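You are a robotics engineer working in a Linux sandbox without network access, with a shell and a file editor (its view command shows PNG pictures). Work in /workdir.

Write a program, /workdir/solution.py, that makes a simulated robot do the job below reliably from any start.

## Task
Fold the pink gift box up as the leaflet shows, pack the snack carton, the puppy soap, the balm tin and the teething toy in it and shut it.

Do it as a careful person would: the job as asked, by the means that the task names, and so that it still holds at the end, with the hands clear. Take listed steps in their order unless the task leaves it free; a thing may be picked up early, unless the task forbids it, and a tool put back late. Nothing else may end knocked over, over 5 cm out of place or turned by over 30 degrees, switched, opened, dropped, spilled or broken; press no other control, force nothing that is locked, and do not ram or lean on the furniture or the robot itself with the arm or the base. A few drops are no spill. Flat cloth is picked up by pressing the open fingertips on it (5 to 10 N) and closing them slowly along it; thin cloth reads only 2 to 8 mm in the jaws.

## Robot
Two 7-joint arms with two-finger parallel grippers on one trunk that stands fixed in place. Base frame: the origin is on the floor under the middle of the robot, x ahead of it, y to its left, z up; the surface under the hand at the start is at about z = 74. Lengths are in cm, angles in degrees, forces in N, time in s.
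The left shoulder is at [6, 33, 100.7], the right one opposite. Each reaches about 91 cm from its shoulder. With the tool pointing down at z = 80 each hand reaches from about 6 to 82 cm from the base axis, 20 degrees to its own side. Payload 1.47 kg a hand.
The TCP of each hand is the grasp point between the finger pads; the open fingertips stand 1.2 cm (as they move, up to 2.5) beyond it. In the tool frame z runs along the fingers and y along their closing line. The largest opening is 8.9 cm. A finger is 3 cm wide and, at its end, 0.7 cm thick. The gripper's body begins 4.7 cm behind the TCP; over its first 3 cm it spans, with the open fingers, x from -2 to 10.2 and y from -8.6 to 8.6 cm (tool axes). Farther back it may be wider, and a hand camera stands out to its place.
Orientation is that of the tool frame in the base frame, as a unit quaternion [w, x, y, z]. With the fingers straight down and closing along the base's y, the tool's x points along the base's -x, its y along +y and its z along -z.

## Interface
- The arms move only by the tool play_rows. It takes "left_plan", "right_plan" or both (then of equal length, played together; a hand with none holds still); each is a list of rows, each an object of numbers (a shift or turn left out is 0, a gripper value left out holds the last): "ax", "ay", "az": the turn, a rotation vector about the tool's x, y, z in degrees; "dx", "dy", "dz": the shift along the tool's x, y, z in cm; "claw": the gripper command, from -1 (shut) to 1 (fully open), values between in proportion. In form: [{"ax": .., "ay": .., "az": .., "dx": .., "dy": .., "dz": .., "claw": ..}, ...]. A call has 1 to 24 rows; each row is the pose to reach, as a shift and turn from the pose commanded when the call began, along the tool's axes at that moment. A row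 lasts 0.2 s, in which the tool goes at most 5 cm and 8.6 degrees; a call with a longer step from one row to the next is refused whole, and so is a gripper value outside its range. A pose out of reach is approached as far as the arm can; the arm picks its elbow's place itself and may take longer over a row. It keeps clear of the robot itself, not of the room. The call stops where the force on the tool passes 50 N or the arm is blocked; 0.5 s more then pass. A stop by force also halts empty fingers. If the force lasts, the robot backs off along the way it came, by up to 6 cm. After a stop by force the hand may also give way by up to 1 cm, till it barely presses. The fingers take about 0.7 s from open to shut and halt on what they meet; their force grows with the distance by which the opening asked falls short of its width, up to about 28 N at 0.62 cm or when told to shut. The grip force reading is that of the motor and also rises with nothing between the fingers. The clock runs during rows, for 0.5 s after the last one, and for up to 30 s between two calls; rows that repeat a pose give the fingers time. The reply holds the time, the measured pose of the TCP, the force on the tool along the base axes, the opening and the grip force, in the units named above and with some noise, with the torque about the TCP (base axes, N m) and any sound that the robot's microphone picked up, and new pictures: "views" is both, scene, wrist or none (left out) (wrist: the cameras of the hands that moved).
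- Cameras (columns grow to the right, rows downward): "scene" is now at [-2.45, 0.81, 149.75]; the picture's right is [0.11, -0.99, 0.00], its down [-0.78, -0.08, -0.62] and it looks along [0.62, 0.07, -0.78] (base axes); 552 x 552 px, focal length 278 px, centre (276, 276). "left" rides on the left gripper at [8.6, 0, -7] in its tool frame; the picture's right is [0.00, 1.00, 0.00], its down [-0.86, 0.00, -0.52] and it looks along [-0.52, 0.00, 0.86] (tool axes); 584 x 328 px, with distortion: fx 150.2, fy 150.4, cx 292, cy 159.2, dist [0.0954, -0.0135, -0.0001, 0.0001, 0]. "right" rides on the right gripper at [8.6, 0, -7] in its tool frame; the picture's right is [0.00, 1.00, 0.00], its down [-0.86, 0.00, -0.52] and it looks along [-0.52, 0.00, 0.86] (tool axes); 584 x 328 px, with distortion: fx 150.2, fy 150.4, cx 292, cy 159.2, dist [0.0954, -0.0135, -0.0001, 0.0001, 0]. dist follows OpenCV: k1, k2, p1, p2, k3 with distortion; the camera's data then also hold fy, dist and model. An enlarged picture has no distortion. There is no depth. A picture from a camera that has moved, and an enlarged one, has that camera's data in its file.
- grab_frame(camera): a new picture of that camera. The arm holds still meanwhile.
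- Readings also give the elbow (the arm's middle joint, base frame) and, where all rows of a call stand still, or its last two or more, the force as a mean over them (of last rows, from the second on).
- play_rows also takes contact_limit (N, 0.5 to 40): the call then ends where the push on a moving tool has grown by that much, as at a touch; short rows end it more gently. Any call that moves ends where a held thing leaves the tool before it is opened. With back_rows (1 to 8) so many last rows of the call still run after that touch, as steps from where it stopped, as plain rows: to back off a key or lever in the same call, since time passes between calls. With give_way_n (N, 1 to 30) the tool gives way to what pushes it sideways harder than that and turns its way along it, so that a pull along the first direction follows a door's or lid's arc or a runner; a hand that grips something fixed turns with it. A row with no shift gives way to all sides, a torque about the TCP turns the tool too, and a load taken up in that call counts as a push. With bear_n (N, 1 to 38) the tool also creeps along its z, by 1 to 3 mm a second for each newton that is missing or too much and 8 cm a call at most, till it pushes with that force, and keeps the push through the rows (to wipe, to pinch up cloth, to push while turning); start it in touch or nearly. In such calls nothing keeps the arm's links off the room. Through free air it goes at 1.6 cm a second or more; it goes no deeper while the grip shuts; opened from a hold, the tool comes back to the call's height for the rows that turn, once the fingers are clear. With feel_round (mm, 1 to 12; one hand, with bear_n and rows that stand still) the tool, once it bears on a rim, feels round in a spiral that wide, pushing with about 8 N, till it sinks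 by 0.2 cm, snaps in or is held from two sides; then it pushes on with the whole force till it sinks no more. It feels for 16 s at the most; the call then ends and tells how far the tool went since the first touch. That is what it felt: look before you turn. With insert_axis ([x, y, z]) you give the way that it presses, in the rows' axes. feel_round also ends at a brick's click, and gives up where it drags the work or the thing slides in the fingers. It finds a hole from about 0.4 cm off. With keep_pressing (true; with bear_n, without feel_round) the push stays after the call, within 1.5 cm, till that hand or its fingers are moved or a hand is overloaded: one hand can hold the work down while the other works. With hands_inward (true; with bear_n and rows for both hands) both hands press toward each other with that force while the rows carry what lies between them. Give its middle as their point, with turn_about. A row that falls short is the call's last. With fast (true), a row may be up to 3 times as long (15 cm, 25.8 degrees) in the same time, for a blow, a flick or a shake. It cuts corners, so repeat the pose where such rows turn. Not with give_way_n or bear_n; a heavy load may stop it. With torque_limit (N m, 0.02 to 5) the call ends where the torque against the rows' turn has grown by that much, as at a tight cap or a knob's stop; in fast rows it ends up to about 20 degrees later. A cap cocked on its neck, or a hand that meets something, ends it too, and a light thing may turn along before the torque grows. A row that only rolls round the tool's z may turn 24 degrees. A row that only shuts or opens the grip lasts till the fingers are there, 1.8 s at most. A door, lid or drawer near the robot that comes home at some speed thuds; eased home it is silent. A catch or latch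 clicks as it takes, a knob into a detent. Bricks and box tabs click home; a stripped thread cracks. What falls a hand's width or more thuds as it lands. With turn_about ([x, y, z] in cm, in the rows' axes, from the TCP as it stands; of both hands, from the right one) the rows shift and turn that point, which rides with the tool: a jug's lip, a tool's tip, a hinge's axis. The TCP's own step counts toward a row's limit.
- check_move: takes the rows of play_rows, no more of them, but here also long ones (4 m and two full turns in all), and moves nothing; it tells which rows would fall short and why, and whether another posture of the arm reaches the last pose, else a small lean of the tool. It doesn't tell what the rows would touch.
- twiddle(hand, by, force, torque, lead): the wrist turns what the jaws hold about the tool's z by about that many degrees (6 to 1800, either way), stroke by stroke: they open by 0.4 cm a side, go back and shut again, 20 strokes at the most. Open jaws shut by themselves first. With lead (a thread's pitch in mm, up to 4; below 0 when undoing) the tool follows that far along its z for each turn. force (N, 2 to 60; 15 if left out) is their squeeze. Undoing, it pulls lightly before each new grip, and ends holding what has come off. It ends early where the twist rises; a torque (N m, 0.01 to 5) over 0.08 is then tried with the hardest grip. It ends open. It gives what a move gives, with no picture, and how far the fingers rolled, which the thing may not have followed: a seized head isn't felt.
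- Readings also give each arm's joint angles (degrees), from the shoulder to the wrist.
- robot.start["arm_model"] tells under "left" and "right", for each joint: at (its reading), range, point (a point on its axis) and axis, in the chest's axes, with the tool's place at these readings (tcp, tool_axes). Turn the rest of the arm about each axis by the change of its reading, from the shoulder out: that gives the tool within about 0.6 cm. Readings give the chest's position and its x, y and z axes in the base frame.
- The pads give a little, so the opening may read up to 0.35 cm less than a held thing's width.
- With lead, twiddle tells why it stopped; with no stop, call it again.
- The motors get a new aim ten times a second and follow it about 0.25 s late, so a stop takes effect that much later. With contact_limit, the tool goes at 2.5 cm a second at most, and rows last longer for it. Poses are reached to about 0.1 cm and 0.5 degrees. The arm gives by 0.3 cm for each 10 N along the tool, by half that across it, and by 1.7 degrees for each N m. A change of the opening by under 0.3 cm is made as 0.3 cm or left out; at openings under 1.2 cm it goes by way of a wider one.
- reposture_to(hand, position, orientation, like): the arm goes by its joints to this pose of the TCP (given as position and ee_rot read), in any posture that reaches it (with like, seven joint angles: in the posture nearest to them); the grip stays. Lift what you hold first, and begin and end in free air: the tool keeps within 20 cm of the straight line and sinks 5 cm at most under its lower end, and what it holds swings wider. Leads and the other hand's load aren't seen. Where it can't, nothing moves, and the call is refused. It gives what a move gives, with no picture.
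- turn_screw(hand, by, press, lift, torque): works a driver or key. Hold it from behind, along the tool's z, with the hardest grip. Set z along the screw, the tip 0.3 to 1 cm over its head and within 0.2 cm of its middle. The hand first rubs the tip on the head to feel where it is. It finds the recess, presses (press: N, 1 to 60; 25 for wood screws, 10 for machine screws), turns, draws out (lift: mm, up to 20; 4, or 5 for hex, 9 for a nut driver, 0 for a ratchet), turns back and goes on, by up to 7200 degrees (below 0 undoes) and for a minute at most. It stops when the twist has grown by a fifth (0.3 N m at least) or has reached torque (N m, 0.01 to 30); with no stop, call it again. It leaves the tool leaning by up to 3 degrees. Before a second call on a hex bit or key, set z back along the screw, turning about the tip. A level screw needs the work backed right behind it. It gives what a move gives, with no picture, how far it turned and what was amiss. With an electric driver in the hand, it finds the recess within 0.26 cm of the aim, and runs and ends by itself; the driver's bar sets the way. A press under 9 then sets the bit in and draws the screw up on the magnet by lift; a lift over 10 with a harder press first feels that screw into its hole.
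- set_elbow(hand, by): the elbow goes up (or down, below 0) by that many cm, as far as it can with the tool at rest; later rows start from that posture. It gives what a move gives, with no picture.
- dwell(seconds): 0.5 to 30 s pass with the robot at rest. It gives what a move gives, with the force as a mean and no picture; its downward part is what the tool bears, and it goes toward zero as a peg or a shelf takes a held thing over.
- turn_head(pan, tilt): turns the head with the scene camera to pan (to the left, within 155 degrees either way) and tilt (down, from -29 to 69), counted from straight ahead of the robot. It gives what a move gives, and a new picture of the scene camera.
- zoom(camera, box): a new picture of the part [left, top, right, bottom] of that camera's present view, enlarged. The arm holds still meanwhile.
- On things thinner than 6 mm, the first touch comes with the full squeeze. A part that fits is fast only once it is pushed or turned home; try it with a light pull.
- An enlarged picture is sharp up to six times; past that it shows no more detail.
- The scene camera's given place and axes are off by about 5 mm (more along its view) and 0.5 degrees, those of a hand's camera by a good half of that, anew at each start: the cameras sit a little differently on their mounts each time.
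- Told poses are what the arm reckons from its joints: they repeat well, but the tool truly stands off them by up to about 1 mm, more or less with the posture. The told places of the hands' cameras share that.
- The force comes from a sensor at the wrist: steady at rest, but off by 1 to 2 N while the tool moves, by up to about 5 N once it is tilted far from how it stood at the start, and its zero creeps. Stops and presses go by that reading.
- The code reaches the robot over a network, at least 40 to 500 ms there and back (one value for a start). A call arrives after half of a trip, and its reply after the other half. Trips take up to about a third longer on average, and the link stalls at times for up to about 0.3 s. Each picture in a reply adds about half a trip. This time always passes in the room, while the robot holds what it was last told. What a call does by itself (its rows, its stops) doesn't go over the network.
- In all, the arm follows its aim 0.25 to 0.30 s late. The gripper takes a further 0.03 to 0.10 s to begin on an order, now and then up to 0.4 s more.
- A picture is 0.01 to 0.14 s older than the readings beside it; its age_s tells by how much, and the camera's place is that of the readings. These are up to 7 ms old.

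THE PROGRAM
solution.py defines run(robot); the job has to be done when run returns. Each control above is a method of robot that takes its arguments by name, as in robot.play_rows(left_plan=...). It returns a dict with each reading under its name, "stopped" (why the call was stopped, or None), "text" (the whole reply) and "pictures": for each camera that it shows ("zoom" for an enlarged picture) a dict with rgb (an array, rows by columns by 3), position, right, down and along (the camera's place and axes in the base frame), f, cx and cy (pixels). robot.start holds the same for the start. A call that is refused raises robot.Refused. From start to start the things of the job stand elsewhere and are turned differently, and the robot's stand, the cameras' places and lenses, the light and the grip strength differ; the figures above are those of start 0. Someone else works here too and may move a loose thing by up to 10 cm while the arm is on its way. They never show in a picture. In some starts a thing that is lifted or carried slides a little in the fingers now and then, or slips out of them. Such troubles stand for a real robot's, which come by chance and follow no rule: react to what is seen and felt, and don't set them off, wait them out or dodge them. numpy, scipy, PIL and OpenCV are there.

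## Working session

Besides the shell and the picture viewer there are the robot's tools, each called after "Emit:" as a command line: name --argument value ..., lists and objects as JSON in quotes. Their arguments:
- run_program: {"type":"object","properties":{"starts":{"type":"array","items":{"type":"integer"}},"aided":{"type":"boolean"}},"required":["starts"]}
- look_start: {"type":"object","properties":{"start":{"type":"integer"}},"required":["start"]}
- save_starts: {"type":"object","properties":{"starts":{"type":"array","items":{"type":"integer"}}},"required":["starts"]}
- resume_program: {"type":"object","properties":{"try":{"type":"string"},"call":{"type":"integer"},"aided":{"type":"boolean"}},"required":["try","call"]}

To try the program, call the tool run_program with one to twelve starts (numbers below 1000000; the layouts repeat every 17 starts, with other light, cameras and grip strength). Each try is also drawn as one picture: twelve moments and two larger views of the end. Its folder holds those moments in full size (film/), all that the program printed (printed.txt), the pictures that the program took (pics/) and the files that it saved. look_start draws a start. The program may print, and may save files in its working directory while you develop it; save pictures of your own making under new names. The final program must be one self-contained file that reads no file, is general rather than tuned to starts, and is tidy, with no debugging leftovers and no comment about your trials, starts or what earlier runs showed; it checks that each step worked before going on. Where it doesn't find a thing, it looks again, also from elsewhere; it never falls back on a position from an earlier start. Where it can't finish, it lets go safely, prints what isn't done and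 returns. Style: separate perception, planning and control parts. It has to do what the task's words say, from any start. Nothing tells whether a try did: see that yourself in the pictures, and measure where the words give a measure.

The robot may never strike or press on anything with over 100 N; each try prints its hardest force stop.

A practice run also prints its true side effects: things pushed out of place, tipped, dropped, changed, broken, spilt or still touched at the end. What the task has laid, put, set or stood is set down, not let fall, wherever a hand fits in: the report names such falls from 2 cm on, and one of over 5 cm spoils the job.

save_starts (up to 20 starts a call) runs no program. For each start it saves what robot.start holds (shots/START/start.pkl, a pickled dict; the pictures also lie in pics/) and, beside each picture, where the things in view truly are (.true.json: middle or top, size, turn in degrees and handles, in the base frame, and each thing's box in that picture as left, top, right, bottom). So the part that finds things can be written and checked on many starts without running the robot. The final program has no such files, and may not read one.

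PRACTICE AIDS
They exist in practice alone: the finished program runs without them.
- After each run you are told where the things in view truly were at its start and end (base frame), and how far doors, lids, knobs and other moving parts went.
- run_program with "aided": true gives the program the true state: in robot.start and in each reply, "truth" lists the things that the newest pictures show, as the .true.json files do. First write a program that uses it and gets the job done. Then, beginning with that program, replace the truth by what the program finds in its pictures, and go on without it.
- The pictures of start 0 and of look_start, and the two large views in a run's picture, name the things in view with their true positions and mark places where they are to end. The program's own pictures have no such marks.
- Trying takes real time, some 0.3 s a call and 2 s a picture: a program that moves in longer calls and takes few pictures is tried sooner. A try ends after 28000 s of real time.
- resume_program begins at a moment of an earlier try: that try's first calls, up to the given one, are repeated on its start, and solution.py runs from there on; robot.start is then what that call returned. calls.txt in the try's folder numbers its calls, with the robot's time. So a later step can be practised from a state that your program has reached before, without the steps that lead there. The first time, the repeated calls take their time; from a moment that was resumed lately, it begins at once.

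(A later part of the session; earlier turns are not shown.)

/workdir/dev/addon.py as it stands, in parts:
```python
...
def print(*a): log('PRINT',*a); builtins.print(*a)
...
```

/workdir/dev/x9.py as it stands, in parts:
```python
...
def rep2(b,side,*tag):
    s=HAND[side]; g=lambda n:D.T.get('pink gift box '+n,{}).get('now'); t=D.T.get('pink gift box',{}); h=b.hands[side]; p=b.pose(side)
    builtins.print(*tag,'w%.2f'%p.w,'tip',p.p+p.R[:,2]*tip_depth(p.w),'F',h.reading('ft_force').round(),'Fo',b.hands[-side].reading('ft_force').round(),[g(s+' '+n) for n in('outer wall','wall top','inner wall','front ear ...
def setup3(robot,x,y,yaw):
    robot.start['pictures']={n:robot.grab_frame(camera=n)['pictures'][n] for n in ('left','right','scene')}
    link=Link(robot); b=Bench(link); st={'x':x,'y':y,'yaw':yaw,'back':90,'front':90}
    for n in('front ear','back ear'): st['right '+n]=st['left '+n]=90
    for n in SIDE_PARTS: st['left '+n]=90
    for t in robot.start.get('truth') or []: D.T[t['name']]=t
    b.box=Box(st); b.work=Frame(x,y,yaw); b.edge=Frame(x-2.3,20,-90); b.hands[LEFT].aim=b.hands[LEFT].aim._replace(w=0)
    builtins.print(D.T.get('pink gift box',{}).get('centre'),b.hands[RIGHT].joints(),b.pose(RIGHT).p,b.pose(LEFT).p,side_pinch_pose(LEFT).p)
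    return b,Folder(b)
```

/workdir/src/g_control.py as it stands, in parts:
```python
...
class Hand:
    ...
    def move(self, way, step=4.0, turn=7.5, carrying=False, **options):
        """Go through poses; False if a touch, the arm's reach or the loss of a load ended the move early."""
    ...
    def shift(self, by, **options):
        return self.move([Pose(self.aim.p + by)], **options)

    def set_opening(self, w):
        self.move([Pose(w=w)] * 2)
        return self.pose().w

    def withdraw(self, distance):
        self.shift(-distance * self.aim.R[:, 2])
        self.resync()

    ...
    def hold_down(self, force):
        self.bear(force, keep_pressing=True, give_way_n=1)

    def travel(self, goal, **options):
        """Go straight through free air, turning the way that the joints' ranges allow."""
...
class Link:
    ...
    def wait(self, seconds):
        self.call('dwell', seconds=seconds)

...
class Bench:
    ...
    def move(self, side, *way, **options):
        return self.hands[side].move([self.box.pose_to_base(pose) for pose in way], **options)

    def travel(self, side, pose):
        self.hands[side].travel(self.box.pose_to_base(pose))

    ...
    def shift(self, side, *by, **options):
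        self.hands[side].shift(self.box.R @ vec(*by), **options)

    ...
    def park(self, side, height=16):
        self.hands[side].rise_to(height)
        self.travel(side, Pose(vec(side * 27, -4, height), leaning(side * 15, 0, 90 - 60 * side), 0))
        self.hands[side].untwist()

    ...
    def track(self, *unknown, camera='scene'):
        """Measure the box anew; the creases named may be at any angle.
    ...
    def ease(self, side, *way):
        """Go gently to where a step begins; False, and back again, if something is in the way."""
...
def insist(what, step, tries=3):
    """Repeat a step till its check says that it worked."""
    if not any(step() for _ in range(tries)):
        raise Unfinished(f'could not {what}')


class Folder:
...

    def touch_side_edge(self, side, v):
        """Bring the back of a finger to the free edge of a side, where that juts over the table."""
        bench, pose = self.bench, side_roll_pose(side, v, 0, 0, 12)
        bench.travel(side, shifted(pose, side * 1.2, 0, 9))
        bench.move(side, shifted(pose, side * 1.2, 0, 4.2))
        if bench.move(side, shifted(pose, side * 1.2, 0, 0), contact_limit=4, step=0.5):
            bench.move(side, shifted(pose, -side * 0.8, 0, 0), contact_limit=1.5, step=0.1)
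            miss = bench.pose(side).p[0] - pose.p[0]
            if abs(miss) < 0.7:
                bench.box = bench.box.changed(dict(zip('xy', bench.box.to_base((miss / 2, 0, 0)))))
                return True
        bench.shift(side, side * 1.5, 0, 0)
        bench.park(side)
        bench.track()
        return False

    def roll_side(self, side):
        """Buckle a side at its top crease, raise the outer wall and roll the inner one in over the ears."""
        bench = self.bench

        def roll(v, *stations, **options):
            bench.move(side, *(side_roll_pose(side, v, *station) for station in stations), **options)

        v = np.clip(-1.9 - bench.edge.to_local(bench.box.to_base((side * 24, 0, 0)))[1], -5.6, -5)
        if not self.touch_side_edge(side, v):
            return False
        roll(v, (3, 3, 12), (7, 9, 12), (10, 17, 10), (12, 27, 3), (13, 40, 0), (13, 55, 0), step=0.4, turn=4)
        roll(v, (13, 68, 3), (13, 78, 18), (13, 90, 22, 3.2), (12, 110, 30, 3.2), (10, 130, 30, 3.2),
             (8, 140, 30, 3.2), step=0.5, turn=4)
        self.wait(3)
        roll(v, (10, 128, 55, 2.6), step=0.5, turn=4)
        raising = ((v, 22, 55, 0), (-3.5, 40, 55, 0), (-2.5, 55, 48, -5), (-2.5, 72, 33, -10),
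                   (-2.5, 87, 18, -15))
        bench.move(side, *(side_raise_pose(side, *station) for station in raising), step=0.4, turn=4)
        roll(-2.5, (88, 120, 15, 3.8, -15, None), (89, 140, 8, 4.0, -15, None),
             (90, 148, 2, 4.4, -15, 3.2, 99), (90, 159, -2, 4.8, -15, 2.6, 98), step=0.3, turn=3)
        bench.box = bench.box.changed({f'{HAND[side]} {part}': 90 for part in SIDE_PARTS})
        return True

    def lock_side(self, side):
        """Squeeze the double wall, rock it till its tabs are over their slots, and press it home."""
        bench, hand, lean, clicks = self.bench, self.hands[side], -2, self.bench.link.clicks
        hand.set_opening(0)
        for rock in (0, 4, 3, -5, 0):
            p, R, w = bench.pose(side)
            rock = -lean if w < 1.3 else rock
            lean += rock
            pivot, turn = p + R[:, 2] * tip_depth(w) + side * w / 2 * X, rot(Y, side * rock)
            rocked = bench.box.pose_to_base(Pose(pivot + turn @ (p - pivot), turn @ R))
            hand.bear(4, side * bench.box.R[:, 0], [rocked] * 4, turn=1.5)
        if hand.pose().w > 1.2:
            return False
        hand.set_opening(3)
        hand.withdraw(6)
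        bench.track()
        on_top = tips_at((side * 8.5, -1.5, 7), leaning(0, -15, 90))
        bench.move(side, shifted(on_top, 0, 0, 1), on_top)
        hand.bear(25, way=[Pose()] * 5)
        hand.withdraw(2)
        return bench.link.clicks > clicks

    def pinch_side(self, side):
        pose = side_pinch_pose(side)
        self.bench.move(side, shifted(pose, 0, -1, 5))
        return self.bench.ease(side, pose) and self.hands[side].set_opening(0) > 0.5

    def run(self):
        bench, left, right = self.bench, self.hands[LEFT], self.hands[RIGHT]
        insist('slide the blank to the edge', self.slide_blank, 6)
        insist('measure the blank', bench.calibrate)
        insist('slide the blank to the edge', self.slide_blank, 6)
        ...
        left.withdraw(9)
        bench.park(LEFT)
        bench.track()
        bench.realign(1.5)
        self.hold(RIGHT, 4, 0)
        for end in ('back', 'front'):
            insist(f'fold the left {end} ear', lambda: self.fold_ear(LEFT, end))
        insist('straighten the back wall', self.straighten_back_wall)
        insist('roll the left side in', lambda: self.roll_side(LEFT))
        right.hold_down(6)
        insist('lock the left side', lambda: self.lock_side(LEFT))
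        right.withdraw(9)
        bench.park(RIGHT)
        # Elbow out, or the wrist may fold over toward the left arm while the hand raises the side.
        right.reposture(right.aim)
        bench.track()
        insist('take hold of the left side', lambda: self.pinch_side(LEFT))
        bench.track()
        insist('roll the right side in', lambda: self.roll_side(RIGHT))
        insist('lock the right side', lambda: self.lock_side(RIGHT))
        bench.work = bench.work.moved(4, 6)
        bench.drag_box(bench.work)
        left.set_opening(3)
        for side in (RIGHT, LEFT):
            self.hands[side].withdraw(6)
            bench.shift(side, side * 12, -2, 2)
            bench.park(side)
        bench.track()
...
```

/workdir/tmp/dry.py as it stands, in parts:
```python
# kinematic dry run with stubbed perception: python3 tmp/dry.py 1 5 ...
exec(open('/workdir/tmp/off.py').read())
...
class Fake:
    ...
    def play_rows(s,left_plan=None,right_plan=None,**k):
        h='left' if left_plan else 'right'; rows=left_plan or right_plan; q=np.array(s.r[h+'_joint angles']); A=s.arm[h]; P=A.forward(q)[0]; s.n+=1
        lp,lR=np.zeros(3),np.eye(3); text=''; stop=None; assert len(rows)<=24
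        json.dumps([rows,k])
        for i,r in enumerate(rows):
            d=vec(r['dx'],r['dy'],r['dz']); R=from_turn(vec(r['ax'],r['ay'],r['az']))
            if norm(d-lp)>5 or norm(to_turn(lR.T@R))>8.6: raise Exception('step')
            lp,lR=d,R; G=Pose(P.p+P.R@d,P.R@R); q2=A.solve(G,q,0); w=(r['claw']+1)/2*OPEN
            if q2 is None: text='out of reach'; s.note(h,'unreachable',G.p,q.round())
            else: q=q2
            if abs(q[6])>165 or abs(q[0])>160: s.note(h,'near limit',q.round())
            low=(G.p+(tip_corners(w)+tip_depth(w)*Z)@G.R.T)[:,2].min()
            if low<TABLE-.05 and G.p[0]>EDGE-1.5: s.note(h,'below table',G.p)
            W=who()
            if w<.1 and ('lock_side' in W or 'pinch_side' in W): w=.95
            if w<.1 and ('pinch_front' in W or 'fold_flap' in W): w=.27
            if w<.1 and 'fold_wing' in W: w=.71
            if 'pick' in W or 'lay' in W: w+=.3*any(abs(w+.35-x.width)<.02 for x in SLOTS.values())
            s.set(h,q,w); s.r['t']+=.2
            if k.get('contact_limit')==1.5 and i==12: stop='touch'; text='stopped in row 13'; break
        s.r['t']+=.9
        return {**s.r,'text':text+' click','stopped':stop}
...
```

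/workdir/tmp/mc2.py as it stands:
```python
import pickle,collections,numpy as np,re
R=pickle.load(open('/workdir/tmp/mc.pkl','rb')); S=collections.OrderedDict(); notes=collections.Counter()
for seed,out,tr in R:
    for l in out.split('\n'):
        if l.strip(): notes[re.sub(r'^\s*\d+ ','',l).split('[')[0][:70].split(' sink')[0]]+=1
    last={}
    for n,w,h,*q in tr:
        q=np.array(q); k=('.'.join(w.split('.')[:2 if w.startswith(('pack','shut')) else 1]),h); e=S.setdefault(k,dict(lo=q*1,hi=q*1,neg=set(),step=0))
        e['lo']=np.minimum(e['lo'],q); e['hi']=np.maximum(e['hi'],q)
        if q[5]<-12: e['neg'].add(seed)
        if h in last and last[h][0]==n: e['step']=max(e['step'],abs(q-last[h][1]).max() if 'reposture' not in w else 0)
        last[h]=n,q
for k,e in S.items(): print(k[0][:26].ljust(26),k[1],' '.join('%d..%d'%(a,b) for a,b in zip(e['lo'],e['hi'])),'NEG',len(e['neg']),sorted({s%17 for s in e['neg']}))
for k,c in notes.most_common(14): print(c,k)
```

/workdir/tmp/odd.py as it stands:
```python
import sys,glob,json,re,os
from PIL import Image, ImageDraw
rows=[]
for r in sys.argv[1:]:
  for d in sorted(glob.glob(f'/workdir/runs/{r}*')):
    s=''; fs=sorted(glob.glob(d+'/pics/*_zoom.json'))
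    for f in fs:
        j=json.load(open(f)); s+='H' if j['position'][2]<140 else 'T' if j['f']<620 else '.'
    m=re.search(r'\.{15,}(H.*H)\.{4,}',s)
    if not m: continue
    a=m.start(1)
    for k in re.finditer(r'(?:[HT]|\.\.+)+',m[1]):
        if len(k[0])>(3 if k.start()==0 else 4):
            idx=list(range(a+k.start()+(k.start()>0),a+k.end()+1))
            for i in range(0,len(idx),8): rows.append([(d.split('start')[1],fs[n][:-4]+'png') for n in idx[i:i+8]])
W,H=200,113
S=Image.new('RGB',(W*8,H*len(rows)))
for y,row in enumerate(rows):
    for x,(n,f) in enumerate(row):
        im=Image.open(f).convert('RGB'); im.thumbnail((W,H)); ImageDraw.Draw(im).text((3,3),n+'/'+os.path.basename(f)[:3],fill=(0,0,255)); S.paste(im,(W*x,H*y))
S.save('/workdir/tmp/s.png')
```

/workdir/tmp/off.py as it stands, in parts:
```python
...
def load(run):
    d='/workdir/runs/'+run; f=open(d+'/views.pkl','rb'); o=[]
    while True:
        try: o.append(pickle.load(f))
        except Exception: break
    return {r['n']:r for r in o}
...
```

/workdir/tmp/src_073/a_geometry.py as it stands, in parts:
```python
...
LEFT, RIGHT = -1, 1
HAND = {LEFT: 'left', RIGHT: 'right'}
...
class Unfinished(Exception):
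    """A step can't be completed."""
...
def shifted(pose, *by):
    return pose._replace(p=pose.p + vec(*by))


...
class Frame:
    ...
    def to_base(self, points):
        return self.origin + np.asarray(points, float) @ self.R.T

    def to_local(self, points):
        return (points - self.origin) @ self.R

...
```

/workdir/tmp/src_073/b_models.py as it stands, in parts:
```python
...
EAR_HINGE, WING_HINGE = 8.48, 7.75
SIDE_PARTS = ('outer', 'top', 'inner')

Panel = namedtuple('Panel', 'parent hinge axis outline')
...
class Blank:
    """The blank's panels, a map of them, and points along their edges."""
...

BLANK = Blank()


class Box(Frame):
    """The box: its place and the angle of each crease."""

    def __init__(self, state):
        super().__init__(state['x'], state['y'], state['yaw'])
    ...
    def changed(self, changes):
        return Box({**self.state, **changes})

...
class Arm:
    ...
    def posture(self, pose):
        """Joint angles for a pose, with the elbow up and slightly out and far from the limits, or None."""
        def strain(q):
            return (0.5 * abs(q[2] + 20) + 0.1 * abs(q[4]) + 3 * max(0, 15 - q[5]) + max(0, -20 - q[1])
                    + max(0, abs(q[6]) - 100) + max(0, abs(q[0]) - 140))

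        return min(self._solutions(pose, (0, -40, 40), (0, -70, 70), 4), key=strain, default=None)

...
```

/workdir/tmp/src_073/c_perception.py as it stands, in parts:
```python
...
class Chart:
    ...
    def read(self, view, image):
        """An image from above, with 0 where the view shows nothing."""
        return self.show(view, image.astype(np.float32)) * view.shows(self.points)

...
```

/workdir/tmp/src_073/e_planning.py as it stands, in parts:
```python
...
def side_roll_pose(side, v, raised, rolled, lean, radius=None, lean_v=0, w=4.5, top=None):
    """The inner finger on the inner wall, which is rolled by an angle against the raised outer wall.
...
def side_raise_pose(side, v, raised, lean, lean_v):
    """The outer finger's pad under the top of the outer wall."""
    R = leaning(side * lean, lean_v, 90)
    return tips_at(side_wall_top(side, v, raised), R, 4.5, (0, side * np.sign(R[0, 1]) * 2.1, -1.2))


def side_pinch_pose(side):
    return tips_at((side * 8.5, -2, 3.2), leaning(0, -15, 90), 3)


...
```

```bash
cd /workdir && for d in runs/056_* runs/059_* runs/06[12]_*; do echo -n "${d#runs/} "; grep -E ' (fold_ear|set_front_wall.park)[a-z_.]* R ' $d/detail.txt | sed -n '2p;5,9p' | sed 's/.*|//' | tr '\n' ' ' ; echo; done | cut -c1-175; python3 - <<'E'
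import pickle,numpy as np
R=pickle.load(open('/workdir/tmp/mc.pkl','rb'))
def calls(tr,f):
    d={}
    for n,w,h,*q in tr:
        if h=='r' and f(n,w): d[n]=(w,q)
    return d
k=0
for seed,out,tr in R:
    d=calls(tr,lambda n,w:w.startswith('fold_ear'))
    if min(q[5] for w,q in d.values())<-12 and k<4:
        k+=1; n0=min(d); print(seed,*[','.join('%d'%a for a in q) for w,q in list(calls(tr,lambda n,w:n0-1<=n<n0+12).values())])
k=0
for seed,out,tr in R:
    if 'park.travel right near' in out and k<2:
        k+=1; n0=max(calls(tr,lambda n,w:w.startswith('lock_side'))); print(seed,*[w+':'+','.join('%d'%a for a in q) for w,q in list(calls(tr,lambda n,w:n0<=n<n0+12).values())])
E
```

```text
056_start34 19,-4,11,143,23,34,74 33,31,19,120,68,-5,69 88,43,-38,113,39,13,118 12,32,33,121,71,4,59 10,12,29,132,65,16,69 1,1,23,142,67,28,59 
056_start35 13,6,13,131,19,37,73 29,36,15,113,45,1,85 71,44,-28,103,27,15,119 13,37,26,111,49,11,74 7,21,26,121,50,20,75 -3,13,24,128,54,29,64 
056_start36 54,-7,-17,147,18,32,83 61,30,-4,117,93,1,56 98,45,-43,113,45,16,117 38,27,12,121,89,10,51 36,9,8,134,73,17,67 29,-2,3,146,70,25,59 
056_start40 26,-9,7,149,24,34,74 38,30,18,116,111,-6,29 37,49,34,89,113,-43,17 25,26,22,124,92,8,44 22,7,20,137,75,17,62 14,-3,13,147,71,28,56 
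056_start42 28,-10,5,150,24,33,77 35,30,22,116,107,-8,33 35,51,38,88,110,-45,18 30,25,17,124,91,10,46 27,7,15,137,74,17,64 19,-4,8,148,70,27,58 
056_start43 25,-10,7,149,25,34,74 35,30,21,117,110,-7,29 37,49,34,90,113,-43,17 25,26,23,125,88,8,47 22,6,19,138,72,17,64 14,-4,12,148,69,28,57 
056_start44 28,-11,4,151,24,33,75 36,28,18,118,109,-5,31 34,49,37,92,109,-44,20 32,24,13,126,92,12,45 30,5,10,138,75,19,62 22,-5,3,148,68,29,57 
056_start49 52,-9,-20,148,17,32,78 61,27,-6,121,95,4,51 97,42,-43,117,47,13,112 35,25,11,124,88,13,49 33,7,8,137,72,19,64 25,-3,1,146,68,28,57 
056_start56 25,-10,7,149,24,34,75 33,30,23,117,108,-7,31 36,49,35,90,112,-43,17 29,25,17,125,91,10,45 26,6,14,137,74,19,62 19,-4,7,147,69,29,56 
056_start63 27,-8,9,148,24,32,78 35,33,25,113,106,-11,33 38,54,37,82,112,-48,16 22,29,29,122,86,3,50 20,9,25,135,72,14,67 12,-3,19,147,72,25,59 
059_start37 25,-9,7,149,24,34,73 33,29,23,118,106,-6,33 34,50,37,91,110,-44,18 25,25,22,125,89,9,46 22,6,19,138,74,18,62 14,-4,11,147,69,29,56 
059_start38 29,-11,4,151,24,33,76 40,28,15,117,114,-5,27 40,47,30,91,116,-41,18 31,24,16,125,94,10,44 28,5,14,139,76,17,62 20,-6,7,150,70,27,57 
059_start45 26,-10,7,150,25,33,75 39,29,17,115,116,-6,24 41,48,29,89,117,-41,16 19,27,30,124,91,5,43 15,6,27,138,75,16,62 7,-5,20,148,72,29,56 
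059_start47 16,0,12,139,23,36,72 31,32,19,119,58,-3,76 82,42,-34,111,35,13,117 12,33,31,119,62,6,64 8,15,28,129,59,18,70 0,5,24,137,62,29,60 
059_start48 24,-9,7,149,24,34,73 35,30,21,116,110,-7,29 36,49,34,89,113,-43,16 25,26,22,124,89,8,46 22,7,19,137,73,17,63 14,-4,12,147,69,28,56 
059_start50 79,-1,-38,140,19,31,86 78,37,-22,111,86,10,71 100,53,-48,102,49,24,118 65,32,-15,113,90,21,60 66,16,-19,126,76,21,69 60,3,-23,139,72,24,62 
059_start52 10,4,17,132,19,36,75 29,35,16,114,43,0,88 74,44,-30,104,27,14,121 10,37,30,113,48,7,76 4,21,31,123,50,17,76 -7,11,30,131,56,27,63 
059_start58 24,-9,7,149,25,34,73 34,30,22,116,110,-7,28 37,49,34,90,113,-42,17 25,26,22,124,89,8,46 22,7,19,137,73,17,63 14,-4,12,147,69,28,56 
059_start60 52,-9,-20,148,17,32,79 61,28,-7,120,99,5,48 97,42,-42,117,47,13,112 35,25,11,123,90,13,47 33,7,8,136,74,19,62 25,-2,1,146,69,28,56 
059_start66 26,-9,8,149,25,33,75 32,32,25,115,103,-9,34 35,52,38,87,110,-45,17 28,27,20,123,87,9,49 26,8,16,136,72,17,65 18,-3,10,147,70,27,57 
061_start58 26,-10,7,150,24,33,75 38,29,18,116,112,-6,29 38,48,33,90,113,-42,18 25,26,22,125,92,8,44 22,6,20,138,76,17,62 14,-5,13,148,71,28,57 
061_start67 65,-2,-23,141,19,31,88 
061_start68 18,-2,11,141,23,34,74 33,31,18,119,63,-4,74 86,43,-37,111,37,14,119 14,32,30,120,67,5,63 11,13,27,131,62,17,71 2,2,22,140,64,28,60 
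061_start69 8,6,18,131,19,36,73 26,48,-15,69,46,76,89 29,64,-11,54,47,71,95 51,35,-6,109,72,11,68 79,48,-37,102,42,18,110 38,34,0,109,74,22,61 
061_start73 28,-10,5,150,24,33,76 39,30,18,116,113,-7,29 39,49,31,89,115,-43,18 28,25,20,124,94,8,44 25,6,18,138,76,16,63 17,-5,11,149,72,26,57 
061_start74 27,-11,7,151,23,31,85 31,33,17,116,58,3,67 75,40,-27,110,34,11,107 19,33,21,114,58,17,62 15,18,18,122,55,27,66 6,12,13,127,54,36,58 
061_start76 54,-8,-21,148,17,32,79 62,28,-7,119,98,4,49 98,43,-44,116,48,14,113 37,25,10,123,90,12,48 35,7,6,136,75,19,63 27,-2,0,146,69,27,57 
061_start77 25,-9,7,148,24,34,74 33,30,24,117,103,-8,34 33,52,40,89,108,-46,17 26,26,21,124,88,9,47 23,7,17,137,73,18,63 15,-3,10,146,69,29,57 
062_start50 61,-1,-19,140,20,31,86 43,52,-14,77,54,60,93 66,35,-8,111,77,4,74 97,51,-44,102,42,22,122 48,32,3,113,83,12,61 48,15,0,127,71,17,71 
062_start67 52,-1,-10,141,20,31,86 40,50,-9,79,51,56,94 63,34,-3,113,74,0,77 97,50,-44,103,41,21,124 41,32,12,114,83,7,60 40,14,8,128,71,14,72 
062_start74 25,-9,8,149,25,33,74 24,43,5,91,39,51,92 34,31,23,116,108,-8,30 36,50,35,89,112,-44,17 26,26,21,124,90,9,45 23,7,18,137,73,17,64 
062_start84 53,-2,-11,141,20,31,87 40,50,-9,79,50,56,94 62,34,-3,113,75,0,76 97,50,-44,104,41,20,124 40,32,13,114,82,8,60 39,14,9,128,71,14,72 
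4 12,30,10,98,33,59,91 17,43,11,91,33,51,92 19,45,11,89,33,50,94 17,35,41,119,86,-15,44 30,53,44,89,105,-48,17 10,30,37,124,75,3,53 6,9,34,136,67,17,65 -3,-2,28,145,67,30,56 14,4,42,144,4,13,141 31,17,21,144,-16,1,157
6 12,30,10,99,33,58,91 18,43,11,92,34,50,92 20,44,11,90,33,50,94 16,37,44,118,86,-18,44 31,54,44,88,104,-49,18 10,31,39,124,75,1,54 5,9,36,136,67,16,66 -3,-2,30,145,68,30,57 14,5,42,143,1,13,145 32,17,20,143,-20,1,161
14 12,30,10,98,33,59,91 18,43,11,91,33,50,92 19,45,11,89,33,50,94 18,36,41,118,88,-16,43 31,54,44,88,105,-48,17 10,31,38,124,75,2,54 6,9,34,136,67,16,66 -2,-2,28,145,68,30,56 15,5,41,143,3,13,143 32,17,21,143,-17,1,158
21 12,30,11,100,33,57,93 18,43,12,92,33,49,94 19,45,12,90,33,49,96 17,38,44,116,87,-19,43 32,56,45,85,104,-50,18 11,32,39,123,75,0,55 7,10,36,136,68,14,67 -1,-2,30,145,70,28,57 19,6,38,141,-2,13,149 35,18,19,141,-21,2,164
2 lock_side:110,32,-57,114,22,40,43 run:119,26,-65,113,15,47,48 run:169,20,-118,136,8,44,45 park:35,-6,-10,137,18,43,72 park:35,-6,-10,137,18,43,72
3 lock_side:114,29,-60,120,20,37,42 run:125,22,-71,119,13,45,48 run:173,25,-124,140,13,44,39 park:33,-7,-10,139,18,43,70 park:33,-7,-10,139,18,43,70
```

```bash
cd /workdir && python3 - <<'E'
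import pickle,numpy as np,collections
R=pickle.load(open('/workdir/tmp/mc.pkl','rb')); o=collections.defaultdict(list)
for seed,out,tr in R:
    Q=np.array([q for n,w,h,*q in tr if h=='r' and w.startswith('roll_side')])
    o[seed%17].append('%d/%d'%(Q[0,2],Q[:,5].min()))
for k in (0,1,2,5,12,13,16): print(k,*o[k])
for seed,out,tr in R:
    for l in out.split('\n'):
        if 'unreach' in l: print(seed%17,l[:130])
E
```

```text
0 -12/9 -11/8 -11/8 -12/9 -11/8
1 -15/12 -15/12 -14/11 -15/12 -15/12 -15/13 -14/11 -15/12 -15/12 -15/12 -14/11 -14/12 -15/12 -14/12 -14/11
2 -27/8 -11/5 -28/9 -10/4 -30/9 -10/5 -11/5 -10/5 -10/5 -29/9 -27/9 -26/8
5 -26/9 -10/5 -26/8 -29/10 -27/9
12 -29/10 -24/8 -10/6 -26/9 -10/5
13 -11/8 -11/7 -11/8 -12/9 -11/8
16 -11/5 -11/4 -11/2 -11/2 -11/4 -12/4 -11/5 -11/4 -11/3 -11/4 -11/2 -12/3 -12/3 -11/2 -11/4 -11/3 -11/3 -11/4 -11/3 -11/2 -11/3 -11/4 -11/4 -11/3 -11/4 -11/4 -11/4 -11/3 -11/4 -11/3
4    89 fold_ear right unreachable [43.76  8.02 77.47] [ 19.  37.  42. 116.  95. -19.  36.]
6    90 fold_ear right unreachable [43.52  8.   77.48] [ 10.  34.  44. 122.  87.  -6.  42.]
14    90 fold_ear right unreachable [43.59  8.43 77.47] [ 19.  38.  42. 115.  95. -20.  36.]
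8    126 fold_ear.ease left unreachable [28.66 27.57 80.71] [ -1. -40.   8. 181.  40.  36.  64.]
1    55 start_back_wall.hover.travel left unreachable [76.58 29.08 79.79] [-31.  78.  46.  49.  11.  69. -13.]
12    87 fold_ear right unreachable [43.83  8.78 77.47] [ 17.  35.  41. 121.  84. -12.  48.]
4    90 fold_ear right unreachable [43.44  8.92 77.47] [ 20.  39.  42. 114.  95. -21.  37.]
9    87 fold_ear right unreachable [43.1   8.29 77.48] [ 13.  34.  43. 121.  91.  -9.  39.]
7    95 fold_ear right unreachable [42.96  8.91 77.47] [ 20.  38.  42. 115.  94. -20.  37.]
1    56 start_back_wall.hover.travel left unreachable [76.97 29.93 79.79] [-30.  79.  46.  47.  12.  69. -13.]
1    55 start_back_wall.hover.travel left unreachable [76.78 29.09 79.79] [-31.  78.  46.  49.  11.  69. -13.]
1    55 start_back_wall.hover.travel left unreachable [77.16 29.17 79.79] [-30.  78.  46.  47.  12.  69. -13.]
```

```bash
cd /workdir && python3 - <<'E'
def sub(p,*pairs):
    s=open(p).read()
    for a,b in zip(pairs[::2],pairs[1::2]):
        assert s.count(a)==1,a; s=s.replace(a,b)
    open(p,'w').write(s)
sub('src/b_models.py',"(0, -40, 40), (0, -70, 70), 4)","(0, -20, -40, 40), (0, -70, 70), 4)")
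sub('src/e_planning.py',"def side_pinch_pose(side):",'''def side_squeeze_pose(side):
    """Fingers astride a side that is rolled in till its tabs meet the floor."""
    return side_roll_pose(side, -2.5, 90, 159, -2, 4.8, -15, 2.6, 98)


def side_pinch_pose(side):''')
sub('src/g_control.py',
'''        roll(-2.5, (88, 120, 15, 3.8, -15, None), (89, 140, 8, 4.0, -15, None),
             (90, 148, 2, 4.4, -15, 3.2, 99), (90, 159, -2, 4.8, -15, 2.6, 98), step=0.3, turn=3)
''','''        tucking = (88, 120, 15, 3.8, -15, None), (89, 140, 8, 4.0, -15, None), (90, 148, 2, 4.4, -15, 3.2, 99)
        bench.move(side, *(side_roll_pose(side, -2.5, *station) for station in tucking),
                   side_squeeze_pose(side), step=0.3, turn=3)
''',
'''    def lock_side(self, side):
        """Squeeze the double wall, rock it till its tabs are over their slots, and press it home."""
        bench, hand, lean, clicks = self.bench, self.hands[side], -2, self.bench.link.clicks
''','''    def straddle_side(self, side):
        """Let go of a side that is rolled in, and come down astride it anew."""
        bench, hand, pose = self.bench, self.hands[side], side_squeeze_pose(side)
        hand.set_opening(4)
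        hand.withdraw(7)
        bench.shift(side, side * 12, -2, 2)
        bench.park(side)
        bench.track()
        bench.travel(side, shifted(pose, side * 0.5, -1.5, 6)._replace(w=5))
        return bench.ease(side, shifted(pose, side * 0.5, -0.7, 2.5)._replace(w=5), pose)

    def squeeze_side(self, side):
        """Squeeze the double wall, and rock it till its tabs are over their slots."""
        bench, hand, lean = self.bench, self.hands[side], -2
''',
'''        if hand.pose().w > 1.2:
            return False
        hand.set_opening(3)
''','''        return hand.pose().w <= 1.2

    def press_side(self, side):
        bench, hand = self.bench, self.hands[side]
        hand.set_opening(3)
''',
'''        hand.withdraw(2)
        return bench.link.clicks > clicks
''','''        hand.withdraw(2)

    def lock_side(self, side):
        """Work a side that is rolled in till its tabs click into their slots."""
        clicks = self.bench.link.clicks
        for attempt in range(3):
            if (attempt == 0 or self.straddle_side(side)) and self.squeeze_side(side):
                self.press_side(side)
                if self.bench.link.clicks > clicks:
                    return
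        raise Unfinished(f'could not lock the {HAND[side]} side')
''',
"insist('lock the left side', lambda: self.lock_side(LEFT))","self.lock_side(LEFT)",
"insist('lock the right side', lambda: self.lock_side(RIGHT))","self.lock_side(RIGHT)")
sub('tmp/dry.py',"('lock_side' in W or","('squeeze_side' in W or")
E
awk 'length>110{print FILENAME": "FNR}' src/*.py
cat > dev/x10.py <<'E'
def run(robot):
    b,f=setup3(robot,41.95,26.0,-90.5); b.box=b.box.changed({'right '+n:90 for n in SIDE_PARTS})
    for n in('straddle_side','squeeze_side','press_side'):
        def g(side,n=n,o=getattr(f,n)): r=o(side); rep2(b,side,n,r); return r
        setattr(f,n,g)
    f.lock_side(RIGHT); builtins.print('locked')
E
./mk x1 x9 x10
```

```text
2076 solution.py
```

Emit:
resume_program --try "073_start7003" --call 184 --aided true

```text
start 7003: the program crashed; ended at 512 s after 30 calls; force stops 0; side effects: gift box left side is still touched; gift box left inner is still touched; picture: runs/077_start7003/film.png
truly, at the start (base frame, cm): pink gift box middle [58.9, 27.9, 74.1], turned -104.0 degrees; snack carton middle [58.5, -15.0, 75.8], turned -108.0 degrees; pink gift box inside top [59.3, 27.8, 74.3], turned -104.0 degrees; puppy soap middle [66.1, -13.4, 75.7], turned -101.0 degrees; balm tin middle [52.9, -9.4, 75.7], turned -105.0 degrees; teething toy middle [45.8, -11.3, 75.7], turned -100.0 degrees; gift goods board middle [55.9, -12.8, 74.6], turned -105.0 degrees; pink gift box right front ear middle [47.8, 19.2, 74.1], turned to -0.0 degrees (shut 90.0, open 0.0); pink gift box front wall middle [50.3, 30.0, 74.1], turned to 0.0 degrees (shut 90.0, open 0.0); pink gift box right outer wall middle [56.1, 16.5, 74.1], turned to -0.0 degrees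 (shut 90.0, open 0.0); pink gift box right wall top middle [55.3, 13.3, 74.1], turned to 0.0 degrees (shut 90.0, open 0.0); pink gift box right inner wall middle [54.6, 10.3, 74.1], turned to 0.0 degrees (shut 90.0, open 0.0); pink gift box left front ear middle [53.1, 40.7, 74.1], turned to -0.0 degrees (shut 90.0, open 0.0); pink gift box right back ear middle [64.7, 15.1, 74.1], turned to 0.0 degrees (shut 90.0, open 0.0); pink gift box left outer wall middle [61.6, 39.3, 74.1], turned to -0.0 degrees (shut 90.0, open 0.0); pink gift box back wall middle [67.4, 25.8, 74.1], turned to -0.0 degrees (shut 90.0, open 0.0)
truly, at the end (base frame, cm): pink gift box middle [42.1, 26.0, 74.2], turned -91.0 degrees; pink gift box inside top [42.5, 26.0, 74.4], turned -91.0 degrees; balm tin middle [52.9, -9.4, 75.7], turned -105.0 degrees; teething toy middle [45.8, -11.3, 75.7], turned -100.0 degrees; pink gift box left wall top middle [42.2, 34.5, 80.1], turned to 91.4 degrees (shut 90.0, open 0.0); pink gift box left front ear middle [38.9, 34.6, 77.0], turned to 89.5 degrees (shut 90.0, open 0.0); pink gift box left inner wall middle [42.3, 34.2, 77.2], turned to 89.1 degrees (shut 90.0, open 0.0); pink gift box left outer wall middle [42.3, 34.9, 77.2], turned to 89.6 degrees (shut 90.0, open 0.0); pink gift box right inner wall middle [41.9, 15.8, 79.9], turned to 38.3 degrees (shut 90.0, open 0.0); pink gift box left back ear middle [45.6, 34.5, 77.1], turned to 89.5 degrees (shut 90.0, open 0.0); pink gift box right front ear middle [38.7, 17.5, 76.9], turned to 88.8 degrees (shut 90.0, open 0.0); pink gift box right wall top middle [41.9, 13.1, 78.4], turned to 73.5 degrees (shut 90.0, open 0.0); pink gift box front wall middle [36.2, 26.1, 77.0], turned to 89.4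 degrees (shut 90.0, open 0.0); pink gift box right outer wall middle [41.9, 15.0, 76.1], turned to 42.6 degrees (shut 90.0, open 0.0); pink gift box right back ear middle [45.3, 17.3, 77.0], turned to 85.4 degrees (shut 90.0, open 0.0); pink gift box left lid wing middle [48.2, 35.7, 86.0], turned to 0.0 degrees (shut 90.0, open 0.0)
truly, parts that move: pink gift box right front ear turns from 90 (shut) to 0 (open) degrees: -0 at the start, -0 to 90 on the way, 88.8 at the end; pink gift box front wall turns from 90 (shut) to 0 (open) degrees: 0 at the start, 0 to 89.4 on the way, 89.4 at the end; pink gift box right outer wall turns from 90 (shut) to 0 (open) degrees: -0 at the start, -0 to 90.4 on the way, 42.6 at the end; pink gift box right wall top turns from 90 (shut) to 0 (open) degrees: 0 at the start, 0 to 100 on the way, 73.5 at the end; pink gift box right inner wall turns from 90 (shut) to 0 (open) degrees: 0 at the start, 0 to 85.2 on the way, 38.3 at the end; pink gift box left front ear turns from 90 (shut) to 0 (open) degrees: -0 at the start, -0 to 89.9 on the way, 89.5 at the end; pink gift box right back ear turns from 90 (shut) to 0 (open) degrees: 0 at the start, 0 to 90 on the way, 85.4 at the end; pink gift box left outer wall turns from 90 (shut) to 0 (open) degrees: -0 at the start, -0 to 90.4 on the way, 89.6 at the end
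[42.0, 26.1, 74.2] [ 41.8  68.8  55.   58.2 111.2 -68.2 -85.6] [ 7.58 -3.15  5.66] [-8.59 -2.55  5.61] [-8.5  -2.64  5.58]
squeeze_side False w1.63 tip [ 8.37 -2.55  3.26] F [-0.  3.  6.] Fo [ 0. -3. -0.] [88.9, 82.0, 85.2, 90.0, 89.5] 89.4 None [42.0, 25.8, 74.2] -91.0 c 0
straddle_side False w4.56 tip [ 8.33 -4.21  7.73] F [ 0.  0. -0.] Fo [ 0.  0. -0.] [46.2, 73.6, 37.6, 88.8, 86.0] 89.4 89.4 [42.1, 26.0, 74.2] -91.0 c 0
straddle_side False w4.63 tip [ 8.27 -4.33  7.82] F [0. 0. 0.] Fo [ 0.  0. -0.] [42.6, 73.5, 38.3, 88.8, 85.4] 89.4 89.4 [42.1, 26.0, 74.2] -91.0 c 0
Traceback (most recent call last):
  File "solution.py", line 2076, in run
    f.lock_side(RIGHT); builtins.print('locked')
    ~~~~~~~~~~~^^^^^^^
  File "solution.py", line 1622, in lock_side
    raise Unfinished(f'could not lock the {HAND[side]} side')
<run_path>.Unfinished: could not lock the right side
```

```bash
cd /workdir && python3 - <<'E'
p='src/g_control.py'; s=open(p).read()
a=s.index("    def touch_side_edge(self, side, v):"); 
s=s[:a]+'''    def overhang(self, side):
        """The place along a side's free edge at which a finger is clear of the table."""
        corner = self.bench.box.to_base((side * 24, 0, 0))
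        return np.clip(-1.9 - self.bench.edge.to_local(corner)[1], -5.6, -5)

'''+s[a:]
a=s.index("    def roll_side(self, side):"); b=s.index("    def squeeze_side(self, side):")
s=s[:a]+'''    def buckle_side(self, side):
        """Push a side's free edge till it buckles at its top crease, and lay the inner wall over."""
        v = self.overhang(side)

        def roll(*stations, step=0.5):
            self.bench.move(side, *(side_roll_pose(side, v, *each) for each in stations), step=step, turn=4)

        if not self.touch_side_edge(side, v):
            return False
        roll((3, 3, 12), (7, 9, 12), (10, 17, 10), (12, 27, 3), (13, 40, 0), (13, 55, 0), step=0.4)
        roll((13, 68, 3), (13, 78, 18), (13, 90, 22, 3.2), (12, 110, 30, 3.2), (10, 130, 30, 3.2),
             (8, 140, 30, 3.2))
        self.wait(3)
        roll((10, 128, 55, 2.6))
        return True

    def raise_side(self, side):
        """Raise the outer wall of a buckled side, and roll the inner one in over the ears."""
        bench = self.bench
        raising = ((self.overhang(side), 22, 55, 0), (-3.5, 40, 55, 0), (-2.5, 55, 48, -5),
                   (-2.5, 72, 33, -10), (-2.5, 87, 18, -15))
        bench.move(side, *(side_raise_pose(side, *station) for station in raising), step=0.4, turn=4)
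        rolling = (88, 120, 15, 3.8, -15, None), (89, 140, 8, 4.0, -15, None), (90, 148, 2, 4.4, -15, 3.2, 99)
        bench.move(side, *(side_roll_pose(side, -2.5, *station) for station in rolling),
                   side_squeeze_pose(side), step=0.3, turn=3)

    def regain_side(self, side):
        """Let a side that won't lock spring half open, and get under its outer wall again."""
        bench, hand = self.bench, self.hands[side]
        hand.set_opening(4)
        hand.withdraw(7)
        bench.shift(side, side * 12, -2, 2)
        bench.park(side)
        bench.box = bench.box.changed(side_angles(side, 45, 75, 40))
        bench.track()
        pose = side_raise_pose(side, self.overhang(side), 22, 55, 0)
        bench.travel(side, shifted(pose, side * 6, 0, 4))
        return bench.ease(side, pose)

'''+s[b:]
def rep(a,b):
    global s
    assert s.count(a)==1,a; s=s.replace(a,b)
rep('''        hand.withdraw(6)
        bench.track()
        on_top''','''        hand.withdraw(6)
        bench.box = bench.box.changed(side_angles(side, 90, 90, 90))
        bench.track()
        on_top''')
rep('''        """Work a side that is rolled in till its tabs click into their slots."""
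        clicks = self.bench.link.clicks
        for attempt in range(3):
            if (attempt == 0 or self.straddle_side(side)) and self.squeeze_side(side):
                self.press_side(side)
''','''        """Stand a buckled side up and work it till its tabs click into their slots."""
        clicks = self.bench.link.clicks
        for attempt in range(3):
            if attempt and not self.regain_side(side):
                continue
            self.raise_side(side)
            if self.squeeze_side(side):
                self.press_side(side)
''')
rep('''        insist('roll the left side in', lambda: self.roll_side(LEFT))
        right.hold_down(6)
''','''        insist('buckle the left side', lambda: self.buckle_side(LEFT))
''')
rep("insist('roll the right side in', lambda: self.roll_side(RIGHT))","insist('buckle the right side', lambda: self.buckle_side(RIGHT))")
rep('''        bench, hand, lean = self.bench, self.hands[side], -2
''','''        bench, hand, lean = self.bench, self.hands[side], -2
        if side == LEFT:
            # The right hand bears on the floor; it eases off, so that the box can yield to the jaws.
            self.hands[RIGHT].hold_down(6)
''')
open(p,'w').write(s)
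p='src/e_planning.py'; s=open(p).read()
rep('''def side_squeeze_pose(side):
    """Fingers astride a side that is rolled in till its tabs meet the floor."""
    return side_roll_pose(side, -2.5, 90, 159, -2, 4.8, -15, 2.6, 98)


''','')
open(p,'w').write(s)
p='src/g_control.py'; s=open(p).read()
rep('''        rolling = (88, 120, 15, 3.8, -15, None), (89, 140, 8, 4.0, -15, None), (90, 148, 2, 4.4, -15, 3.2, 99)
        bench.move(side, *(side_roll_pose(side, -2.5, *station) for station in rolling),
                   side_squeeze_pose(side), step=0.3, turn=3)
''','''        rolling = ((88, 120, 15, 3.8, -15, None), (89, 140, 8, 4.0, -15, None),
                   (90, 148, 2, 4.4, -15, 3.2, 99), (90, 159, -2, 4.8, -15, 2.6, 98))
        bench.move(side, *(side_roll_pose(side, -2.5, *station) for station in rolling), step=0.3, turn=3)
''')
open(p,'w').write(s)
p='src/b_models.py'; s=open(p).read()
rep("SIDE_PARTS = ('outer', 'top', 'inner')\n","")
rep('''BLANK = Blank()

''','''BLANK = Blank()


def side_angles(side, outer, top, inner):
    return {f'{HAND[side]} outer': outer, f'{HAND[side]} top': top, f'{HAND[side]} inner': inner}

''')
open(p,'w').write(s)
E
grep -n SIDE_PARTS src/*.py; awk 'length>110{print FILENAME": "FNR}' src/*.py
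sed -i "s/^def setup3/SIDE_PARTS=('outer','top','inner')\ndef setup3/" dev/x9.py
cat > dev/x10.py <<'E'
@guarded
def run(robot):
    b,f=setup3(robot,41.95,26.0,-90.5); b.box=b.box.changed({'right '+n:90 for n in SIDE_PARTS})
    first=[1]
    for n in('regain_side','raise_side','squeeze_side','press_side'):
        def g(side,n=n,o=getattr(f,n)):
            if n=='raise_side' and first: first.pop(); return
            r=o(side); rep2(b,side,n,r); return r
        setattr(f,n,g)
    f.lock_side(RIGHT); builtins.print('locked')
E
./mk x1 x9 x10
```

```text
2094 solution.py
```

Emit:
resume_program --try "073_start7003" --call 184 --aided true

```text
start 7003: the program ran to its end; ended at 520 s after 33 calls; force stops 0; side effects: gift box left side is still touched; gift box left inner is still touched; picture: runs/078_start7003/film.png
truly, at the start (base frame, cm): pink gift box middle [58.9, 27.9, 74.1], turned -104.0 degrees; snack carton middle [58.5, -15.0, 75.8], turned -108.0 degrees; pink gift box inside top [59.3, 27.8, 74.3], turned -104.0 degrees; puppy soap middle [66.1, -13.4, 75.7], turned -101.0 degrees; balm tin middle [52.9, -9.4, 75.7], turned -105.0 degrees; teething toy middle [45.8, -11.3, 75.7], turned -100.0 degrees; gift goods board middle [55.9, -12.8, 74.6], turned -105.0 degrees; pink gift box right front ear middle [47.8, 19.2, 74.1], turned to -0.0 degrees (shut 90.0, open 0.0); pink gift box front wall middle [50.3, 30.0, 74.1], turned to 0.0 degrees (shut 90.0, open 0.0); pink gift box right outer wall middle [56.1, 16.5, 74.1], turned to -0.0 degrees (shut 90.0, open 0.0); pink gift box right wall top middle [55.3, 13.3, 74.1], turned to 0.0 degrees (shut 90.0, open 0.0); pink gift box right inner wall middle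 [54.6, 10.3, 74.1], turned to 0.0 degrees (shut 90.0, open 0.0); pink gift box left front ear middle [53.1, 40.7, 74.1], turned to -0.0 degrees (shut 90.0, open 0.0); pink gift box right back ear middle [64.7, 15.1, 74.1], turned to 0.0 degrees (shut 90.0, open 0.0); pink gift box left outer wall middle [61.6, 39.3, 74.1], turned to -0.0 degrees (shut 90.0, open 0.0); pink gift box back wall middle [67.4, 25.8, 74.1], turned to -0.0 degrees (shut 90.0, open 0.0)
truly, at the end (base frame, cm): pink gift box middle [42.0, 25.9, 74.2], turned -91.0 degrees; pink gift box inside top [42.4, 25.9, 74.3], turned -91.0 degrees; balm tin middle [52.9, -9.4, 75.7], turned -105.0 degrees; teething toy middle [45.8, -11.3, 75.7], turned -100.0 degrees; pink gift box left wall top middle [42.2, 34.4, 80.0], turned to 91.6 degrees (shut 90.0, open 0.0); pink gift box left front ear middle [38.9, 34.5, 77.0], turned to 89.5 degrees (shut 90.0, open 0.0); pink gift box left inner wall middle [42.2, 34.1, 77.1], turned to 88.8 degrees (shut 90.0, open 0.0); pink gift box left outer wall middle [42.2, 34.8, 77.1], turned to 89.6 degrees (shut 90.0, open 0.0); pink gift box right wall top middle [41.8, 17.4, 80.0], turned to 80.8 degrees (shut 90.0, open 0.0); pink gift box right front ear middle [38.5, 17.5, 76.9], turned to 89.5 degrees (shut 90.0, open 0.0); pink gift box right inner wall middle [41.8, 17.8, 77.2], turned to 98.4 degrees (shut 90.0, open 0.0); pink gift box right outer wall middle [41.8, 17.1, 77.1], turned to 89.6 degrees (shut 90.0, open 0.0); pink gift box left back ear middle [45.5, 34.3, 77.0], turned to 89.5 degrees (shut 90.0, open 0.0); pink gift box right back ear middle [45.1, 17.3, 76.9], turned to 89.5 degrees (shut 90.0, open 0.0); pink gift box right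 lid wing middle [47.8, 15.9, 85.8], turned to -1.4 degrees (shut 90.0, open 0.0); pink gift box front wall middle [36.1, 26.0, 77.0], turned to 89.4 degrees (shut 90.0, open 0.0)
truly, parts that move: pink gift box right front ear turns from 90 (shut) to 0 (open) degrees: -0 at the start, -0 to 90.5 on the way, 89.5 at the end; pink gift box front wall turns from 90 (shut) to 0 (open) degrees: 0 at the start, 0 to 89.4 on the way, 89.4 at the end; pink gift box right outer wall turns from 90 (shut) to 0 (open) degrees: -0 at the start, -0 to 90.5 on the way, 89.6 at the end; pink gift box right wall top turns from 90 (shut) to 0 (open) degrees: 0 at the start, 0 to 100 on the way, 80.8 at the end; pink gift box right inner wall turns from 90 (shut) to 0 (open) degrees: 0 at the start, 0 to 111.6 on the way, 98.4 at the end; pink gift box left front ear turns from 90 (shut) to 0 (open) degrees: -0 at the start, -0 to 89.9 on the way, 89.5 at the end; pink gift box right back ear turns from 90 (shut) to 0 (open) degrees: 0 at the start, 0 to 90.4 on the way, 89.5 at the end; pink gift box left outer wall turns from 90 (shut) to 0 (open) degrees: -0 at the start, -0 to 90.4 on the way, 89.6 at the end
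[42.0, 26.1, 74.2] [ 41.8  68.8  55.   58.2 111.2 -68.2 -85.6] [ 7.58 -3.15  5.66] [-8.59 -2.55  5.61] [-8.5  -2.64  5.58]
squeeze_side False w1.63 tip [ 8.37 -2.53  3.27] F [1. 6. 6.] Fo [ 0. -4. -0.] [88.9, 81.9, 85.4, 90.0, 89.5] 89.4 None [42.0, 25.8, 74.2] -91.0 c 0
regain_side True w4.56 tip [12.01 -4.96  3.61] F [-1. -3.  4.] Fo [ 1.  2. -0.] [52.8, 75.8, 41.5, 88.8, 87.1] 89.4 89.4 [42.0, 26.0, 74.2] -91.0 c 0
raise_side None w2.59 tip [ 7.39 -2.52  1.99] F [0. 3. 3.] Fo [ 0. -2. -0.] [89.0, 95.7, 65.4, 89.5, 89.5] 89.4 89.4 [42.0, 25.9, 74.2] -91.0 c 0
squeeze_side True w0.92 tip [ 8.14 -2.52  2.05] F [0. 5. 0.] Fo [ 1. -4.  0.] [90.0, 68.5, 111.5, 89.6, 89.6] 89.4 89.4 [42.0, 25.8, 74.2] -91.0 c 0
press_side None w0.00 tip [ 8.58 -2.04  6.78] F [1. 0. 0.] Fo [ 0.  0. -0.] [89.6, 80.8, 98.4, 89.5, 89.5] 89.4 89.4 [42.0, 25.9, 74.2] -91.0 c 2
locked
```

```bash
cd /workdir && ./mk && OMP_NUM_THREADS=1 python3 tmp/mc.py "list(range(17))+[16+17*k for k in range(1,8)]+[19,36]" && python3 - <<'E'
import pickle,numpy as np,collections
R=pickle.load(open('/workdir/tmp/mc.pkl','rb'))
print(*['%d:%d/%d'%(seed%17,*(lambda Q:(Q[0,2],Q[:,5].min()))(np.array([q for n,w,h,*q in tr if h=='r' and w.startswith(('buckle','lock'))]))) for seed,out,tr in R])
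E
python3 tmp/mc2.py | tail -12 | cut -c1-80; python3 tmp/odd.py 073
```

```text
1967 solution.py
0:15/9 1:14/12 2:-4/6 3:21/7 4:18/8 5:21/7 6:-4/7 7:21/6 8:21/7 9:17/7 10:23/7 11:21/6 12:22/7 13:17/9 14:18/7 15:23/7 16:17/6 16:12/6 16:12/4 16:12/4 16:12/6 16:10/5 16:17/6 16:12/6 2:16/7 2:22/7
7  right near limit 
7 park.travel right near limit 
4 park right swing 5
3 park right swing 6
2 pack.approach right near limit 
2 pack.pick right near limit 
2 pack.lay right near limit 
1 fold_ear.ease right near limit 
1 fold_ear.ease left unreachable 
1 pack.lay.carry right near limit 
1 buckle_side.roll left unreachable 
1 park left swing 7
```

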